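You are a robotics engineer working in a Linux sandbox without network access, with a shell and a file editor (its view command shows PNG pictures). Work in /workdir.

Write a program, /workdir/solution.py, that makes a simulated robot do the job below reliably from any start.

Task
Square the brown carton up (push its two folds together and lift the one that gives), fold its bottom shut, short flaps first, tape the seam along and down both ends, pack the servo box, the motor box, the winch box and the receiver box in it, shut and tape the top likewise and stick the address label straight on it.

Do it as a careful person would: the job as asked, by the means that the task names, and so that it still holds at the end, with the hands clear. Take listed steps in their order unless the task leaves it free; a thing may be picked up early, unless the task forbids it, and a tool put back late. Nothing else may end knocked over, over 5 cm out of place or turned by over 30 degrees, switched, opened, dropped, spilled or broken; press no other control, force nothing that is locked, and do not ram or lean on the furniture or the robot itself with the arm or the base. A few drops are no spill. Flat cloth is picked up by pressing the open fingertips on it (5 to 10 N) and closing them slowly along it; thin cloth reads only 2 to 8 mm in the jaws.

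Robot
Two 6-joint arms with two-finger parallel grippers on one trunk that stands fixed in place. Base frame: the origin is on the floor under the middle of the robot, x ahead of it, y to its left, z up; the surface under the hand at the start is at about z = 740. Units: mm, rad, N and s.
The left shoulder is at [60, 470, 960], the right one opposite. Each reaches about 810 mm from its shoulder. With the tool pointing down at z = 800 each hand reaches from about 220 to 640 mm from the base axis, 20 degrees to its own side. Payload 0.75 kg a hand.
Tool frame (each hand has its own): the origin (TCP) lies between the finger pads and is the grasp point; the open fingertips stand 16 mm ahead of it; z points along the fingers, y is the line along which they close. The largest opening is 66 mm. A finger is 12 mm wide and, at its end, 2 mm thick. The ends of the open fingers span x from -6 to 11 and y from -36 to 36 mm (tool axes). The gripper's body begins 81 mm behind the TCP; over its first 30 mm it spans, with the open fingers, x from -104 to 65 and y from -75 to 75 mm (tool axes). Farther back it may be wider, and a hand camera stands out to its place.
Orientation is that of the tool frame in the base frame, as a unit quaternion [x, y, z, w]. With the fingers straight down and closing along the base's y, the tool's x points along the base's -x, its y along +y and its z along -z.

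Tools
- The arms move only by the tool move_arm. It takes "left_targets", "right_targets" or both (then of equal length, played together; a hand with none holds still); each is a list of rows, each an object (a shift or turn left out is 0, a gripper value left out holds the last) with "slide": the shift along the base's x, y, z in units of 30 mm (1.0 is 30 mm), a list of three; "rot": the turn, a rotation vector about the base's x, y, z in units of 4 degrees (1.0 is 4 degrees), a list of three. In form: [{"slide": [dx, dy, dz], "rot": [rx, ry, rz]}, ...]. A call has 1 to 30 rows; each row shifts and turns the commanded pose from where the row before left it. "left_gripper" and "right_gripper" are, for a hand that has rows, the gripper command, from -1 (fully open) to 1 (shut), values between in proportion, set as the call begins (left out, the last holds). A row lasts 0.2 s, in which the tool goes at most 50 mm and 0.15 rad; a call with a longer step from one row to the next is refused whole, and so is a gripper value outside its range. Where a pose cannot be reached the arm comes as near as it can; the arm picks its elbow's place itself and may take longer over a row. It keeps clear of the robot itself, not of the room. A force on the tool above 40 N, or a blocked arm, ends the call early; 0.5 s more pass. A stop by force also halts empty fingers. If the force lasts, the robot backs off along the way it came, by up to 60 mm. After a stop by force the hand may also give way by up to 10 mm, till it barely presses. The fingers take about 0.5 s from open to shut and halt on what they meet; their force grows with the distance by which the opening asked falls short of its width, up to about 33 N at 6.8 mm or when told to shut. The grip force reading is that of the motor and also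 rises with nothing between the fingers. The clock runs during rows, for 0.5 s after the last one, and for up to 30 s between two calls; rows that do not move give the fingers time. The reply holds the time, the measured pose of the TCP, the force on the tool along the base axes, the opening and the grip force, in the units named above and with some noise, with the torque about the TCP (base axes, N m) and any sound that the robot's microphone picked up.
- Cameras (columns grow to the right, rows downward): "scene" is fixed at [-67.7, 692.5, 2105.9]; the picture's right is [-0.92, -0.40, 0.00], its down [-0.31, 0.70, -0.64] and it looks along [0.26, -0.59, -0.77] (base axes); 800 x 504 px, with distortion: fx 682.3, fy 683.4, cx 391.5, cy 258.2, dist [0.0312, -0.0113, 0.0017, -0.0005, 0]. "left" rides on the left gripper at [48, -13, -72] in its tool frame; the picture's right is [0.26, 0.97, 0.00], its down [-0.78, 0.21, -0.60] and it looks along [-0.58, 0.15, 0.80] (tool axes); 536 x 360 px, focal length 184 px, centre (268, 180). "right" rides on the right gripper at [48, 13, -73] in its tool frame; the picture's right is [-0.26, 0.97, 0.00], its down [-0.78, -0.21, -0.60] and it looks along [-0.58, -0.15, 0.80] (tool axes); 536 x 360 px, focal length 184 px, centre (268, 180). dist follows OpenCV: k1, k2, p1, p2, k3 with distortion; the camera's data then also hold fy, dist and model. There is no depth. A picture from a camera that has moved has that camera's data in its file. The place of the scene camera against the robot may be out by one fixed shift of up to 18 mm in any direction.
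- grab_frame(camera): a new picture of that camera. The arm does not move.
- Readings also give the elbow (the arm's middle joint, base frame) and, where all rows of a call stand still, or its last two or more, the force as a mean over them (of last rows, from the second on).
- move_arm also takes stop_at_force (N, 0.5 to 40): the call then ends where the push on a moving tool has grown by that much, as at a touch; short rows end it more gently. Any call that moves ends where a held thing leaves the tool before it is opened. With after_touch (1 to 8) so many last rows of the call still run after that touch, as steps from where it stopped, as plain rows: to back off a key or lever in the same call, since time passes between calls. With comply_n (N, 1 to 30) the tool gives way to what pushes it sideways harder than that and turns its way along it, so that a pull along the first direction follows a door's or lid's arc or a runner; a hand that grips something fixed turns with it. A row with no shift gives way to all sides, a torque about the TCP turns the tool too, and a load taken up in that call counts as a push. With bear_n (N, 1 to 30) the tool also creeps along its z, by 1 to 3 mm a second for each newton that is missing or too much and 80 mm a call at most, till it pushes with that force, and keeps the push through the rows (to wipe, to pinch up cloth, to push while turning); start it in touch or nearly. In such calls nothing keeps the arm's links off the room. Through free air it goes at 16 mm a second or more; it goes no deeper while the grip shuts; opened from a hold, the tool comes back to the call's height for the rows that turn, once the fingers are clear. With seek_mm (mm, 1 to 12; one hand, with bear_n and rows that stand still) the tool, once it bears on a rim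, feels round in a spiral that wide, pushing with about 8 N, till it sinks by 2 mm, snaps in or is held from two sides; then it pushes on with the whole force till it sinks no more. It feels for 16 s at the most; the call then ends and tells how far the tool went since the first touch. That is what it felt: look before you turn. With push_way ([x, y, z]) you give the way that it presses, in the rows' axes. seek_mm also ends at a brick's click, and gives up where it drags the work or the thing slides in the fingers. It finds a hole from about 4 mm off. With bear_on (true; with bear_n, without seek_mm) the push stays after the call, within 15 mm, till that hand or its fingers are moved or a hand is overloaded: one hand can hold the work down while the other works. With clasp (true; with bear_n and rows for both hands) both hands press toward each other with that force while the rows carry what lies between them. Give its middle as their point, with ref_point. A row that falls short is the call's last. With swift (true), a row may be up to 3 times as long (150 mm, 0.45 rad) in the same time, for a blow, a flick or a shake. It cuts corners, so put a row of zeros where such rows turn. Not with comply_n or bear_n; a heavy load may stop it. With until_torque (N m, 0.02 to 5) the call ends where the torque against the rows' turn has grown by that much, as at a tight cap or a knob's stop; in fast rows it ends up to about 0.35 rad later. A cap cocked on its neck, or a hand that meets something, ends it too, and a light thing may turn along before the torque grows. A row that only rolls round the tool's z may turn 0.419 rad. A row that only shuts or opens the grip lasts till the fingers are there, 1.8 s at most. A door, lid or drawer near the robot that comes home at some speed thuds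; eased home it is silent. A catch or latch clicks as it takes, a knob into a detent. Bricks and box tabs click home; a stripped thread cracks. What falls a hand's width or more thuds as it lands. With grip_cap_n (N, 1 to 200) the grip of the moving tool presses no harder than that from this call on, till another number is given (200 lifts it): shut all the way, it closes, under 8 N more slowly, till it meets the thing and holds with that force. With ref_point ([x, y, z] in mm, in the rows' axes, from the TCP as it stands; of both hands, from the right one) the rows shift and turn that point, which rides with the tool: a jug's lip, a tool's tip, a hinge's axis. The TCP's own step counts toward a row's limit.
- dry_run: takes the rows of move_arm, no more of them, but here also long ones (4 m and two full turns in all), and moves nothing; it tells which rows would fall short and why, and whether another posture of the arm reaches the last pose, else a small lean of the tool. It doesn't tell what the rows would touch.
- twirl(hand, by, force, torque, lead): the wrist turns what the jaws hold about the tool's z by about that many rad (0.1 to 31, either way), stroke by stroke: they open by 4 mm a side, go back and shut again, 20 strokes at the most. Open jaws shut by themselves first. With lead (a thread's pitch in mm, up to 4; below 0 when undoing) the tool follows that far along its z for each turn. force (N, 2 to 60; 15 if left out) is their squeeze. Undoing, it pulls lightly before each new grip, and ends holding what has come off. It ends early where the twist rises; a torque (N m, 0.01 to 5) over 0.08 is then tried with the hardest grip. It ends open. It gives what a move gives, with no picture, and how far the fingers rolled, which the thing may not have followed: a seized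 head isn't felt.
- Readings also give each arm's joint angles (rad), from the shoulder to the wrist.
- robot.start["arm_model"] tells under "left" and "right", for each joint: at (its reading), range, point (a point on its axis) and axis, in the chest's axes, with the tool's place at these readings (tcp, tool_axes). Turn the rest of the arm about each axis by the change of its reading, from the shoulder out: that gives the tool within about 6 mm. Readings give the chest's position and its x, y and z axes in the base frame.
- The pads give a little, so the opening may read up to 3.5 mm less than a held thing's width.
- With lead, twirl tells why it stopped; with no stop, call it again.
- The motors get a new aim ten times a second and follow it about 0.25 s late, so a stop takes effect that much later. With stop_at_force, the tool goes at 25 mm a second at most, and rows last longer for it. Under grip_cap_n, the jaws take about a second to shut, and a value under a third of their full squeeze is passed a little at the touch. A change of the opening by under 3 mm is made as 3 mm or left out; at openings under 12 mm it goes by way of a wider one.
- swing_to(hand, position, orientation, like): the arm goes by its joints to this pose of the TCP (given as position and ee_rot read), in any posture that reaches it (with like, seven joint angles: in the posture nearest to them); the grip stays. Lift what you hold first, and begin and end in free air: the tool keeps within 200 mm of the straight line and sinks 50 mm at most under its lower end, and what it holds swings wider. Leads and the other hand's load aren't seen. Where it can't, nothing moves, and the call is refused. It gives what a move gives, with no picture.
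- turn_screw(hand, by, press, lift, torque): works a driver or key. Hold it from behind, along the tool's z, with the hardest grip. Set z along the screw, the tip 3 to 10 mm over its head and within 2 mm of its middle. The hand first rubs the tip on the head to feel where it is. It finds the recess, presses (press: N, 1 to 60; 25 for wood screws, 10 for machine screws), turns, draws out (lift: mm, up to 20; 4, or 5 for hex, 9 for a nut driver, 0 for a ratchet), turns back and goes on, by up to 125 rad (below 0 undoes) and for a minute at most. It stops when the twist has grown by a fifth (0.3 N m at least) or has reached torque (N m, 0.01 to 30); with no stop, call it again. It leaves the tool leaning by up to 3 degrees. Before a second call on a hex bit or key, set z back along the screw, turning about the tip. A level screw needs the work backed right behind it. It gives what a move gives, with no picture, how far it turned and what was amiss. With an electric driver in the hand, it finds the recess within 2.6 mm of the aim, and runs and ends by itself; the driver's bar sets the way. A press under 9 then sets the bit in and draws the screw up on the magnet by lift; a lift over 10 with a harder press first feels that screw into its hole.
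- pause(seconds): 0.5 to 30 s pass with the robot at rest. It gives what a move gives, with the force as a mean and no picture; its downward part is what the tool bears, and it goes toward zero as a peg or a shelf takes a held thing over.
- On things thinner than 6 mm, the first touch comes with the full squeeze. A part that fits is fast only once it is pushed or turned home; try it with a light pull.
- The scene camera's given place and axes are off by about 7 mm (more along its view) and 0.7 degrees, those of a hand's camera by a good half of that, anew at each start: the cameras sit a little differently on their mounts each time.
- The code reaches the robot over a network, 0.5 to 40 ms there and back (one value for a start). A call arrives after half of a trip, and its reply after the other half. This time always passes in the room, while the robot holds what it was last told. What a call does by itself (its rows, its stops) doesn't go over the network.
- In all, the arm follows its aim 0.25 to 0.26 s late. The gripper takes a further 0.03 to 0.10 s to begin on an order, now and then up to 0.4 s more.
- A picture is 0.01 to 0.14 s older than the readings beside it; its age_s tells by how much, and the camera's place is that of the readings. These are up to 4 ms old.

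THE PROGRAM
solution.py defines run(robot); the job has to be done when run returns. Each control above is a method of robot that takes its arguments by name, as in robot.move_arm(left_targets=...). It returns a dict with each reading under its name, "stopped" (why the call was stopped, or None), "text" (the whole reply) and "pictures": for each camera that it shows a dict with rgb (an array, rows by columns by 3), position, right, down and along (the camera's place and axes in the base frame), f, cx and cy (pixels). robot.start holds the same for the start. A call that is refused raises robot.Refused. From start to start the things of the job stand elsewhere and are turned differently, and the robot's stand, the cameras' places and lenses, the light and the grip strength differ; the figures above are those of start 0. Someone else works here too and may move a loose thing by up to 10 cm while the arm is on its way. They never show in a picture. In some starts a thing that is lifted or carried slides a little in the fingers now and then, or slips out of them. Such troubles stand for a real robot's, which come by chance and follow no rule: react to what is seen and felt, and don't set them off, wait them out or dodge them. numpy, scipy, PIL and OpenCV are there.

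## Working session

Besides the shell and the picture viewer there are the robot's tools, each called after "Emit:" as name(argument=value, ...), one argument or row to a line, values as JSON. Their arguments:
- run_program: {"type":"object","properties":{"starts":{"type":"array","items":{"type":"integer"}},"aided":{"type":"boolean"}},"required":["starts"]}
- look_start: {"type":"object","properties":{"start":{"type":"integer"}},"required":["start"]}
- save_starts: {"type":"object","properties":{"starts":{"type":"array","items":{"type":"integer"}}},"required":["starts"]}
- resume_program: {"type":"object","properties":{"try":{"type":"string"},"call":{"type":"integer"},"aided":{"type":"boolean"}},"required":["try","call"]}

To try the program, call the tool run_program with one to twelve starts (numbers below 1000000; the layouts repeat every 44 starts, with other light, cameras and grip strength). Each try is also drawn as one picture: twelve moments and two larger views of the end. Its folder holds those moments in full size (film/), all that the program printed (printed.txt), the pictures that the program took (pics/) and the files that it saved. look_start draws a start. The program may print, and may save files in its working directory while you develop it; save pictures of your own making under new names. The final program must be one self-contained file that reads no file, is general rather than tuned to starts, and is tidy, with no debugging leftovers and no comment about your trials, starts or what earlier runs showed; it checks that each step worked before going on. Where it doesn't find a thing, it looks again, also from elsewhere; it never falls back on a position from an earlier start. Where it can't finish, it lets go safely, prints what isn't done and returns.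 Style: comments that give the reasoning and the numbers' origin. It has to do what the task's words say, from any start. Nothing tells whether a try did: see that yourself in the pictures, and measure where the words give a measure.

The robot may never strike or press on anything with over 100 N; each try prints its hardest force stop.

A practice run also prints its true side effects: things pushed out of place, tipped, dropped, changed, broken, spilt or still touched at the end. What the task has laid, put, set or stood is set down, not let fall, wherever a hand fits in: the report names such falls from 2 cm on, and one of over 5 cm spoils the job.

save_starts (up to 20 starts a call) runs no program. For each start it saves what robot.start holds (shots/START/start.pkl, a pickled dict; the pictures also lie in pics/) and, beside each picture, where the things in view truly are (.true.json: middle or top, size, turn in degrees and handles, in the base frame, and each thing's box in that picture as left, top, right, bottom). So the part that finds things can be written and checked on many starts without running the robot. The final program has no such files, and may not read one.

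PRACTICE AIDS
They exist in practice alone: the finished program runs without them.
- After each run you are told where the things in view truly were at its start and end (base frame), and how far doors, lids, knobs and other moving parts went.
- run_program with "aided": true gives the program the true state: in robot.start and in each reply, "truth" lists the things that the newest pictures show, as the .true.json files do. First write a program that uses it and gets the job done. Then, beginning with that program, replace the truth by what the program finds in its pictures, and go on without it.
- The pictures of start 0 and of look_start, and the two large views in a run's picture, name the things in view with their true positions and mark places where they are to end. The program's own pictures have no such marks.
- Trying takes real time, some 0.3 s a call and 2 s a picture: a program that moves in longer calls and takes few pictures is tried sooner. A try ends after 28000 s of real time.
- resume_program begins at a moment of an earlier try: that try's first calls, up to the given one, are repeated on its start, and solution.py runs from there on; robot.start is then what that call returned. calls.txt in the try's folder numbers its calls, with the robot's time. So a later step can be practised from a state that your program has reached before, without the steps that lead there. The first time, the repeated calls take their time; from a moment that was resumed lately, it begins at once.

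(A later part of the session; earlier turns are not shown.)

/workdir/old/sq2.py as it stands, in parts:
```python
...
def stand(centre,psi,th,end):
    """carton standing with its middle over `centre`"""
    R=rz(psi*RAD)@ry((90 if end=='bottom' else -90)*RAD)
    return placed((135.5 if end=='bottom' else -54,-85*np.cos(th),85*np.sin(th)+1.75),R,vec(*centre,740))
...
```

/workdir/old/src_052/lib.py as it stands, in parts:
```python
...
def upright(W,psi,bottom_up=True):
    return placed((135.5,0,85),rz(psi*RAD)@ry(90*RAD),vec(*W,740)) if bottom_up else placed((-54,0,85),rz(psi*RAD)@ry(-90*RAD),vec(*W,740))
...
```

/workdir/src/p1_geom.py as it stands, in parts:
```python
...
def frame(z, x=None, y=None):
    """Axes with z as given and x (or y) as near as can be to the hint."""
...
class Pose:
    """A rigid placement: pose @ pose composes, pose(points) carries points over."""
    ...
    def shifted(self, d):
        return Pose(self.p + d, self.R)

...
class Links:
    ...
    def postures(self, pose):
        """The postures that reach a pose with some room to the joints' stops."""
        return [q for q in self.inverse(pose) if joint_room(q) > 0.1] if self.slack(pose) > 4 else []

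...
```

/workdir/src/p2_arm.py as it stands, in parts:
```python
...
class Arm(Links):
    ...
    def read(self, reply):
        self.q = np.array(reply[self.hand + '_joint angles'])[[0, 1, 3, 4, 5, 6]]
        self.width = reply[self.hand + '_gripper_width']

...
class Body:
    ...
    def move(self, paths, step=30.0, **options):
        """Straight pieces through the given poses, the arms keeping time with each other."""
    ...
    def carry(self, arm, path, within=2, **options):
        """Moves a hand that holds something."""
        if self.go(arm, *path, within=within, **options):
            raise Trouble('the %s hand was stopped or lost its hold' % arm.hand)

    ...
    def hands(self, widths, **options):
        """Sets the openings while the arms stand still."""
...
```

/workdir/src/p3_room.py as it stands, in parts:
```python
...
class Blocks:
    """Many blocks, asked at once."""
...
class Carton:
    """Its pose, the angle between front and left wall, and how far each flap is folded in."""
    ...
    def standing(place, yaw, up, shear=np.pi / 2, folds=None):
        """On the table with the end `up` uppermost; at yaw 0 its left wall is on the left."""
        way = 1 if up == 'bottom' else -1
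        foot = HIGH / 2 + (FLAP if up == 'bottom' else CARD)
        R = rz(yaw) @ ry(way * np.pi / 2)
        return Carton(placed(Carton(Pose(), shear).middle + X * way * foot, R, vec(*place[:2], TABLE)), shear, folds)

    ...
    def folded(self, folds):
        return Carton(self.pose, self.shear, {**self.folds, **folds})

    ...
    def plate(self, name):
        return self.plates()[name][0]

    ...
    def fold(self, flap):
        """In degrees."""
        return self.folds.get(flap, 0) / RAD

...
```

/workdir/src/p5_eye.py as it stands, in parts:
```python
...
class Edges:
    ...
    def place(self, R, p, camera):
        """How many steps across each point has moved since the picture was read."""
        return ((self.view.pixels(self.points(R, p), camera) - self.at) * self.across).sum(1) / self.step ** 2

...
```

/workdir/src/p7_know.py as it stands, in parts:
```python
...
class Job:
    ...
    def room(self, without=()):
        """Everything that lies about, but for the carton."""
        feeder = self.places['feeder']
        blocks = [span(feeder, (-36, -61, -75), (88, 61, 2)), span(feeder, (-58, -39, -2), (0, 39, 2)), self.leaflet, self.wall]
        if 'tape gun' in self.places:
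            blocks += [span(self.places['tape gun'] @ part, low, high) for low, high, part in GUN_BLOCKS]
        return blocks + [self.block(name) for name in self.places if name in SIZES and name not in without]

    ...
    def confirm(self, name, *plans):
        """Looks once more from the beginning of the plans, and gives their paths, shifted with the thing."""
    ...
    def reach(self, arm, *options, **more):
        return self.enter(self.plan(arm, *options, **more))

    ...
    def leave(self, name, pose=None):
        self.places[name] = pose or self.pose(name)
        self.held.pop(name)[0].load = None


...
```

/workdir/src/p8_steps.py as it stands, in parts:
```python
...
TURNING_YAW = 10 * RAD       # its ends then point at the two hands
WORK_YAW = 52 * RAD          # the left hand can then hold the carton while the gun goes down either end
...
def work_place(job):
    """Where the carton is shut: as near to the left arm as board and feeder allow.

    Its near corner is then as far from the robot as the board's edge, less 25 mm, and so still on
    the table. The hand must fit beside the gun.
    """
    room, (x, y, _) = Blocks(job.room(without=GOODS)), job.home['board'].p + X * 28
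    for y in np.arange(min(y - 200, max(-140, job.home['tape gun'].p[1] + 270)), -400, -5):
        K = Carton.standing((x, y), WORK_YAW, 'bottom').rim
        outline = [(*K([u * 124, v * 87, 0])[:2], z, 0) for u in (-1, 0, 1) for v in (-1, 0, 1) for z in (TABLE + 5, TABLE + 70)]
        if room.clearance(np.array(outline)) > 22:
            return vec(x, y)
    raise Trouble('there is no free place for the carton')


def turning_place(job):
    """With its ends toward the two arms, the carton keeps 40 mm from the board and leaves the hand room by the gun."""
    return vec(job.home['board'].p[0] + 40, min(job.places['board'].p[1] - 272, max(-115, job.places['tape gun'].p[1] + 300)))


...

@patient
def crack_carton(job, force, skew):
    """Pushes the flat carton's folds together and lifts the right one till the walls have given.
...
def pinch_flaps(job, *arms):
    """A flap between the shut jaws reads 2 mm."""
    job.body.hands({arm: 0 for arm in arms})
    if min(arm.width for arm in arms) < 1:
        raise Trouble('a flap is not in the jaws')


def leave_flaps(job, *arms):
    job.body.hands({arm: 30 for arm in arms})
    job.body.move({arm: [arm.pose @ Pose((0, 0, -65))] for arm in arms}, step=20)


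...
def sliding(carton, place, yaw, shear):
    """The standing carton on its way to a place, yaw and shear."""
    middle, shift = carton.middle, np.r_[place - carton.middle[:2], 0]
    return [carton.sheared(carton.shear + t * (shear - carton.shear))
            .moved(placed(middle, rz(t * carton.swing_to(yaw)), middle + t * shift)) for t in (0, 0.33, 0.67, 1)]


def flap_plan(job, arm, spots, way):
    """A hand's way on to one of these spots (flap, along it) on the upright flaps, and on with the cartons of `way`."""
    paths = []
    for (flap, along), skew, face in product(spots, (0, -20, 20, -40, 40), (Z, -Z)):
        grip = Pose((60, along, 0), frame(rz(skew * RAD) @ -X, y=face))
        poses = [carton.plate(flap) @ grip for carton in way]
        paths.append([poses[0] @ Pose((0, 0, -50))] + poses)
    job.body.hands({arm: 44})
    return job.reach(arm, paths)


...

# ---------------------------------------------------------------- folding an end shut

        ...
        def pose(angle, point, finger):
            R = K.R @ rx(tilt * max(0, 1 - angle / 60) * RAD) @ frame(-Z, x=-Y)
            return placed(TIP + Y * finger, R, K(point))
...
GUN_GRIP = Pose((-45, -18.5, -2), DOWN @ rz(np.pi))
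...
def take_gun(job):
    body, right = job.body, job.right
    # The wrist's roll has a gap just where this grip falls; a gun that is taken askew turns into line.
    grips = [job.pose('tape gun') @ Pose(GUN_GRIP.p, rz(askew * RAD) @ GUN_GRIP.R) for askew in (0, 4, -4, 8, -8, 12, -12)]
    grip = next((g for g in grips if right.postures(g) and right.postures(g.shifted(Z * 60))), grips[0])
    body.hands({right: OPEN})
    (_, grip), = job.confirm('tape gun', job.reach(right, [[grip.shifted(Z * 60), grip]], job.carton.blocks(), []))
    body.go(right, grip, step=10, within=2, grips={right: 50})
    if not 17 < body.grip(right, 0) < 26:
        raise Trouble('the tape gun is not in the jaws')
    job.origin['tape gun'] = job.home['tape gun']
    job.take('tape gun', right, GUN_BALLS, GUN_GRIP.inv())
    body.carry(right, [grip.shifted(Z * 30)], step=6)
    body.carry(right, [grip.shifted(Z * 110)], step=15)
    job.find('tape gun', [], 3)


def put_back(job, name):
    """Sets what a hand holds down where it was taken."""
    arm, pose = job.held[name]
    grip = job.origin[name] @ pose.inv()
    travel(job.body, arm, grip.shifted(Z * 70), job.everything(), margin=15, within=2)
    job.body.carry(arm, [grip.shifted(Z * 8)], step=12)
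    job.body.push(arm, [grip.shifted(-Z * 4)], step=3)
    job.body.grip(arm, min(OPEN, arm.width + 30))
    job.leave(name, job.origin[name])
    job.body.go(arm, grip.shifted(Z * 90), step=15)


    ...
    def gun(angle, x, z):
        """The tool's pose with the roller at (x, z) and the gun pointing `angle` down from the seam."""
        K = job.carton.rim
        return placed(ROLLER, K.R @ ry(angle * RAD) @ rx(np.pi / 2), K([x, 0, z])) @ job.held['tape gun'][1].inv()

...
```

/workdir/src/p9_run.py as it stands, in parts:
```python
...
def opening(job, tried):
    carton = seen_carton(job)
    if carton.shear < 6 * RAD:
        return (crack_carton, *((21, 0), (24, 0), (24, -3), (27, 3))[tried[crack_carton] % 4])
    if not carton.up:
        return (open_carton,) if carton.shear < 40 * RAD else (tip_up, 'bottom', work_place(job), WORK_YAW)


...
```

```bash
cd /workdir; f(){ ST=0,2 python mock.py "$@" 2>&1 | awk '/^[0-9]+ t[0-9]+ /{step=$3; next} /^ *[0-9]+ (track|hunt)/{next} {gsub(/  +/," "); print (/DONE|FAILED/ ? $0 : "   " step ":" $0)}'; }; f 0 1 3 5 6 > /tmp/a & f 7 9 10 11 17 > /tmp/b; wait; cat /tmp/a /tmp/b | cut -c1-150
```

```text
   square_up: !!36 square_up: Trouble('the left arm has no posture for its next step') line [202, 192]
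   square_up:Once more, as the left arm has no posture for its next step.
   square_up: !!37 square_up: Trouble('the left arm has no posture for its next step') line [202, 192]
   square_up:Once more, as the left arm has no posture for its next step.
   square_up: !!37 square_up: Trouble('the left arm has no posture for its next step') line [202, 192]
   square_up:Once more, as the left arm has no posture for its next step.
   square_up: !!37 square_up: Trouble('the left arm has no posture for its next step') line [202, 192]
   square_up:Once more, as the left arm has no posture for its next step.
   square_up: !!37 square_up: Trouble('the left arm has no posture for its next step') line [202, 192]
   square_up:Once more, as the left arm has no posture for its next step.
   square_up: !!37 square_up: Trouble('the left arm has no posture for its next step') line [202, 192]
   square_up:Once more, as the left arm has no posture for its next step.
0 FAILED square it up, shut and tape its bottom one of its steps fails again and again
   square_up: left room -43 (-38, 40, 0) slack 89 q5 0.9
   square_up: !!35 square_up: Trouble('the left hand has no room for its next step') line [202, 192]
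   square_up:Once more, as the left hand has no room for its next step.
1 DONE 123 calls 311 s; cpu 4
   square_up: left room -43 (-38, 40, 0) slack 109 q5 0.8
   square_up: !!36 square_up: Trouble('the left hand has no room for its next step') line [202, 192]
   square_up:Once more, as the left hand has no room for its next step.
   put_back: !!109 put_back: Trouble('the right arm cannot reach its place') line [385]
   put_back:Once more, as the right arm cannot reach its place.
   put_back: !!110 put_back: Trouble('the right arm cannot reach its place') line [385]
3 FAILED square it up, shut and tape its bottom the right arm cannot reach its place
   square_up: left room -43 (-38, 40, 0) slack 44 q5 1.0
   square_up: !!36 square_up: Trouble('the left hand has no room for its next step') line [202, 192]
   square_up:Once more, as the left hand has no room for its next step.
5 DONE 122 calls 302 s; cpu 3
   tip_up: !!27 tip_up: Trouble('the right arm has no posture for its next step') line [168]
   tip_up:Once more, as the right arm has no posture for its next step.
   tip_up: !!27 tip_up: Trouble('the right arm has no posture for its next step') line [168]
   tip_up:Once more, as the right arm has no posture for its next step.
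   tip_up: !!27 tip_up: Trouble('the right arm has no posture for its next step') line [168]
   tip_up:Once more, as the right arm has no posture for its next step.
   tip_up: !!27 tip_up: Trouble('the right arm has no posture for its next step') line [168]
   tip_up:Once more, as the right arm has no posture for its next step.
   tip_up: !!27 tip_up: Trouble('the right arm has no posture for its next step') line [168]
   tip_up:Once more, as the right arm has no posture for its next step.
   tip_up: !!27 tip_up: Trouble('the right arm has no posture for its next step') line [168]
   tip_up:Once more, as the right arm has no posture for its next step.
6 FAILED open the carton one of its steps fails again and again
   tip_up: !!27 tip_up: Trouble('the right arm has no posture for its next step') line [168]
   tip_up:Once more, as the right arm has no posture for its next step.
   tip_up: !!27 tip_up: Trouble('the right arm has no posture for its next step') line [168]
   tip_up:Once more, as the right arm has no posture for its next step.
   tip_up: !!27 tip_up: Trouble('the right arm has no posture for its next step') line [168]
   tip_up:Once more, as the right arm has no posture for its next step.
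   tip_up: !!27 tip_up: Trouble('the right arm has no posture for its next step') line [168]
   tip_up:Once more, as the right arm has no posture for its next step.
   tip_up: !!27 tip_up: Trouble('the right arm has no posture for its next step') line [168]
   tip_up:Once more, as the right arm has no posture for its next step.
   tip_up: !!27 tip_up: Trouble('the right arm has no posture for its next step') line [168]
   tip_up:Once more, as the right arm has no posture for its next step.
7 FAILED open the carton one of its steps fails again and again
   square_up: left room -43 (-38, 40, 0) slack 68 q5 0.8
   square_up: !!35 square_up: Trouble('the left hand has no room for its next step') line [202, 192]
   square_up:Once more, as the left hand has no room for its next step.
9 DONE 120 calls 295 s; cpu 3
   square_up: left room -43 (-38, 40, 0) slack 47 q5 1.0
   square_up: !!35 square_up: Trouble('the left hand has no room for its next step') line [202, 192]
   square_up:Once more, as the left hand has no room for its next step.
10 DONE 121 calls 301 s; cpu 3
   tip_up: !!27 tip_up: Trouble('the right arm has no posture for its next step') line [168]
   tip_up:Once more, as the right arm has no posture for its next step.
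   tip_up: !!27 tip_up: Trouble('the right arm has no posture for its next step') line [168]
   tip_up:Once more, as the right arm has no posture for its next step.
   tip_up: !!27 tip_up: Trouble('the right arm has no posture for its next step') line [168]
   tip_up:Once more, as the right arm has no posture for its next step.
   tip_up: !!27 tip_up: Trouble('the right arm has no posture for its next step') line [168]
   tip_up:Once more, as the right arm has no posture for its next step.
   tip_up: !!27 tip_up: Trouble('the right arm has no posture for its next step') line [168]
   tip_up:Once more, as the right arm has no posture for its next step.
   tip_up: !!27 tip_up: Trouble('the right arm has no posture for its next step') line [168]
   tip_up:Once more, as the right arm has no posture for its next step.
11 FAILED open the carton one of its steps fails again and again
   open_carton: right room 3 (63, 25, 55) slack 206 q5 0.8
   square_up: left room -43 (-38, 40, 0) slack 6 q5 1.0
   square_up: !!37 square_up: Trouble('the left hand has no room for its next step') line [202, 192]
   square_up:Once more, as the left hand has no room for its next step.
   square_up: left room 6 (-38, 40, -180) slack 6 q5 1.0
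   square_up: MOCK: arms 11 apart at 40
   square_up: MOCK: arms 11 apart at 41
   fold_first_long: !!57 fold_first_long: Trouble('the left arm has no posture for its next step') line [287]
   fold_first_long:Once more, as the left arm has no posture for its next step.
   fold_first_long: !!66 fold_first_long: Trouble('the left arm has no posture for its next step') line [287]
   fold_first_long:Once more, as the left arm has no posture for its next step.
   fold_first_long: !!75 fold_first_long: Trouble('the left arm has no posture for its next step') line [287]
   fold_first_long:Once more, as the left arm has no posture for its next step.
   fold_first_long: !!84 fold_first_long: Trouble('the left arm has no posture for its next step') line [287]
   fold_first_long:Once more, as the left arm has no posture for its next step.
   fold_first_long: !!93 fold_first_long: Trouble('the left arm has no posture for its next step') line [287]
   fold_first_long:Once more, as the left arm has no posture for its next step.
   fold_first_long: !!102 fold_first_long: Trouble('the left arm has no posture for its next step') line [287]
   fold_first_long:Once more, as the left arm has no posture for its next step.
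17 FAILED square it up, shut and tape its bottom one of its steps fails again and again
```

```bash
cd /workdir; python - <<'E'
p='src/p8_steps.py'; s=open(p).read()
old=s[s.index("    Its near corner is then as far"):s.index("    for y in np.arange(min(y - 200")]
s=s.replace(old,'''    It keeps as far from the table's edge as the board does, and 30 mm from the robot's stand. The
    hand must fit beside the gun.
    """
    room, (x, y, _) = Blocks(job.room(without=GOODS)), job.home['board'].p
    x = max(x + 5, 352)
''')
s=s.replace('''def turning_place(job):''','''def tipping_place(job):
    """Unsquared, the carton is 300 mm long."""
    x, y = work_place(job)
    return vec(x, min(y, job.places['board'].p[1] - 290))


def turning_place(job):''')
old=s[s.index("def flap_plan("):s.index("# ---------------------------------------------------------------- folding an end shut")]
s=s.replace(old,'''def flap_paths(way, flap, spot, skews, bent=0):
    """A hand's ways on to a spot of an upright flap, which it then bends outward, and on with the cartons of `way`."""
    paths = []
    for skew, face in product(skews, (Z, -Z)):
        grip = Pose((*spot, 0), frame(rz(skew * RAD) @ -X, y=face))
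        poses = [carton.folded({flap: -bent * RAD}).plate(flap) @ grip for carton in way]
        over = Pose(way[0].plate(flap)(grip.p), poses[0].R)
        paths.append([over @ Pose((0, 0, spot[0] - FLAP - 32)), over] + poses)
    return paths


@patient
def square_up(job, place, yaw):
    """Each hand pinches a flap next to a blunt corner; they draw the carton square, and to its place.

    Only the table's friction keeps it square, so it must not slide again till the short flaps are in.
    """
    body, way = job.body, sliding(job.carton, place, yaw, 91 * RAD)
    short, _, _, long = job.carton.upper_flaps
    body.hands({arm: 50 for arm in body.arms})
    # The left hand cannot reach that far upright.
    right, left = job.confirm('carton', job.reach(job.right, flap_paths(way, long, (50, 82), (0, -15, 15))),
                              job.reach(job.left, flap_paths(way, short, (48, -46), (0, -12, 12), 25)))
    body.go(job.right, right[1], step=12, within=2.5)
    body.go(job.left, left[1], step=12, within=3)
    body.move({job.left: left[2:3], job.right: right[2:3]}, step=7, grips=dict.fromkeys(body.arms, 0), rest=2)
    pinch_flaps(job, *body.arms)
    job.carton = way[-1].folded({short: -10 * RAD})
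    body.move({job.left: left[3:], job.right: right[3:]}, step=6)
    body.move({job.left: left[-1:], job.right: right[-1:]})
    leave_flaps(job, *body.arms)


@patient
def shift_carton(job, place, yaw):
    """Slides the open, standing carton to a place, by a flap."""
    carton, right = job.carton, job.right
    way = sliding(carton, place, yaw, carton.shear)
    job.body.hands({right: 44})
    path, = job.confirm('carton', job.reach(right, [path for flap in carton.upper_flaps if carton.fold(flap) < 35
                                                    for path in flap_paths(way, flap, (60, 0), (0, -20, 20, -40, 40))]))
    job.body.go(right, path[1], step=12, within=2)
    pinch_flaps(job, right)
    job.carton = way[-1]
    job.body.carry(right, path[3:], step=12)
    leave_flaps(job, right)


''')
s=s.replace("job.body.hands({arm: 30 for arm in arms})","job.body.hands({arm: 44 for arm in arms})").replace("arm.pose @ Pose((0, 0, -65))] for arm in arms}","arm.pose @ Pose((0, 0, -70))] for arm in arms}")
old=s[s.index("@patient\ndef take_gun"):s.index("    body.hands({right: OPEN})\n    (_, grip)")]
s=s.replace(old,'''def within_roll(arm, grip):
    """The wrist's roll has a gap just where the gun's grip falls; a thing that is taken askew turns into line."""
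    grips = [Pose(grip.p, rz(askew * RAD) @ grip.R) for askew in (0, 4, -4, 8, -8, 12, -12)]
    return next((g for g in grips if arm.postures(g) and arm.postures(g.shifted(Z * 70))), grip)


@patient
def take_gun(job):
    body, right = job.body, job.right
    grip = within_roll(right, job.pose('tape gun') @ GUN_GRIP)
''')
s=s.replace("    grip = job.origin[name] @ pose.inv()\n","    grip = within_roll(arm, job.origin[name] @ pose.inv())\n").replace("job.leave(name, job.origin[name])\n    job.body.go(arm, grip.shifted(Z * 90)","job.leave(name, grip @ pose)\n    job.body.go(arm, grip.shifted(Z * 90)")
open(p,'w').write(s)
p='src/p9_run.py'; s=open(p).read()
s=s.replace("(tip_up, 'bottom', work_place(job), WORK_YAW)","(tip_up, 'bottom', tipping_place(job), TURNING_YAW)")
open(p,'w').write(s)
E
cat > mk.sh <<'E'
# mk.sh first,last starts... : the mock on two cores, only what is odd
st=$1; shift; f(){ ST=$st python mock.py "$@" 2>&1 | awk '/^[0-9]+ t[0-9]+ /{step=$3; next} /^ *[0-9]+ (track|hunt)|^Once/{next} {gsub(/  +/," "); sub(/!![0-9]+ [a-z_]+:/,"!!"); l=(/DONE|FAILED/ ? $0 : "   " step ":" $0); if(l!=p) print l; p=l}'; }
h=$(($#/2)); f "${@:1:h}" > /tmp/a & f "${@:h+1}" > /tmp/b; wait; cat /tmp/a /tmp/b | cut -c1-130
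E
python - <<'E'
import sys; sys.path.insert(0,'/workdir/src'); from lib import *
c=Carton.standing((350,-160),52*RAD,'bottom',73*RAD); print(I(c.plate(('left','bottom'))([48,-46,0])), I(c.folded({('left','bottom'):-.4}).plate(('left','bottom'))([48,-46,0])))
E
bash mk.sh 0,2 0 1 3 5 6 7 9 10 11 17
```

```text
[293,-60,970] [282,-44,966]
   square_up: !! Trouble('the left arm has no posture for its next step') line [213]
0 FAILED square it up, shut and tape its bottom one of its steps fails again and again
   tip_up: MOCK: out of reach right [ 423.3 -142.3 1043.5] [ 0.9 0.9 0.2 -0.5 2.3 -1.2]
   shift_carton: MOCK: out of reach right [ 423.1 -135.8 1045.9] [ 0.9 0.9 0.2 -0.5 2.2 -1.2]
   square_up: !! Trouble('a flap is not in the jaws') line [217, 149]
1 FAILED square it up, shut and tape its bottom one of its steps fails again and again
   square_up: !! Trouble('a flap is not in the jaws') line [217, 149]
3 FAILED square it up, shut and tape its bottom one of its steps fails again and again
   square_up: !! Trouble('a flap is not in the jaws') line [217, 149]
5 FAILED square it up, shut and tape its bottom one of its steps fails again and again
   square_up: !! Trouble('a flap is not in the jaws') line [217, 149]
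6 FAILED square it up, shut and tape its bottom one of its steps fails again and again
   square_up: !! Trouble('a flap is not in the jaws') line [217, 149]
7 FAILED square it up, shut and tape its bottom one of its steps fails again and again
   square_up: !! Trouble('a flap is not in the jaws') line [217, 149]
9 FAILED square it up, shut and tape its bottom one of its steps fails again and again
   square_up: !! Trouble('a flap is not in the jaws') line [217, 149]
10 FAILED square it up, shut and tape its bottom one of its steps fails again and again
   tip_up: right room 15 (22, 64, -82) slack 11 q5 0.7
   square_up: !! Trouble('a flap is not in the jaws') line [217, 149]
11 FAILED square it up, shut and tape its bottom one of its steps fails again and again
   open_carton: right room 3 (63, 25, 55) slack 206 q5 0.8
   square_up: left room 15 (-78, 28, -114) slack 3 q5 1.4
   square_up: !! Trouble('a flap is not in the jaws') line [217, 149]
   square_up: left room 15 (-78, 28, -114) slack 3 q5 1.4
   square_up: !! Trouble('a flap is not in the jaws') line [217, 149]
   square_up: left room 15 (-78, 28, -114) slack 3 q5 1.4
   square_up: !! Trouble('a flap is not in the jaws') line [217, 149]
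   square_up: left room 15 (-78, 28, -114) slack 3 q5 1.4
   square_up: !! Trouble('a flap is not in the jaws') line [217, 149]
   square_up: left room 15 (-78, 28, -114) slack 3 q5 1.4
   square_up: !! Trouble('a flap is not in the jaws') line [217, 149]
   square_up: left room 15 (-78, 28, -114) slack 3 q5 1.4
   square_up: !! Trouble('a flap is not in the jaws') line [217, 149]
17 FAILED square it up, shut and tape its bottom one of its steps fails again and again
```

```bash
cd /workdir && wc -l src/*.py && ls
```

```text
    17 src/dv.py
   167 src/lib.py
   189 src/p1_geom.py
   187 src/p2_arm.py
   135 src/p3_room.py
   195 src/p4_plan.py
   333 src/p5_eye.py
   181 src/p6_things.py
   245 src/p7_know.py
   734 src/p8_steps.py
   103 src/p9_run.py
    19 src/vis0.py
  2505 total
g1.py
g2.py
lay.py
lg.py
m5.py
m7.py
mk.sh
mock.py
mont.py
offs.pkl
old
pics
poses.pkl
runs
short.sh
shots
solution.py
src
start0
survey.pkl
t1.py
t2.py
v
vw.py
zoom.py
```

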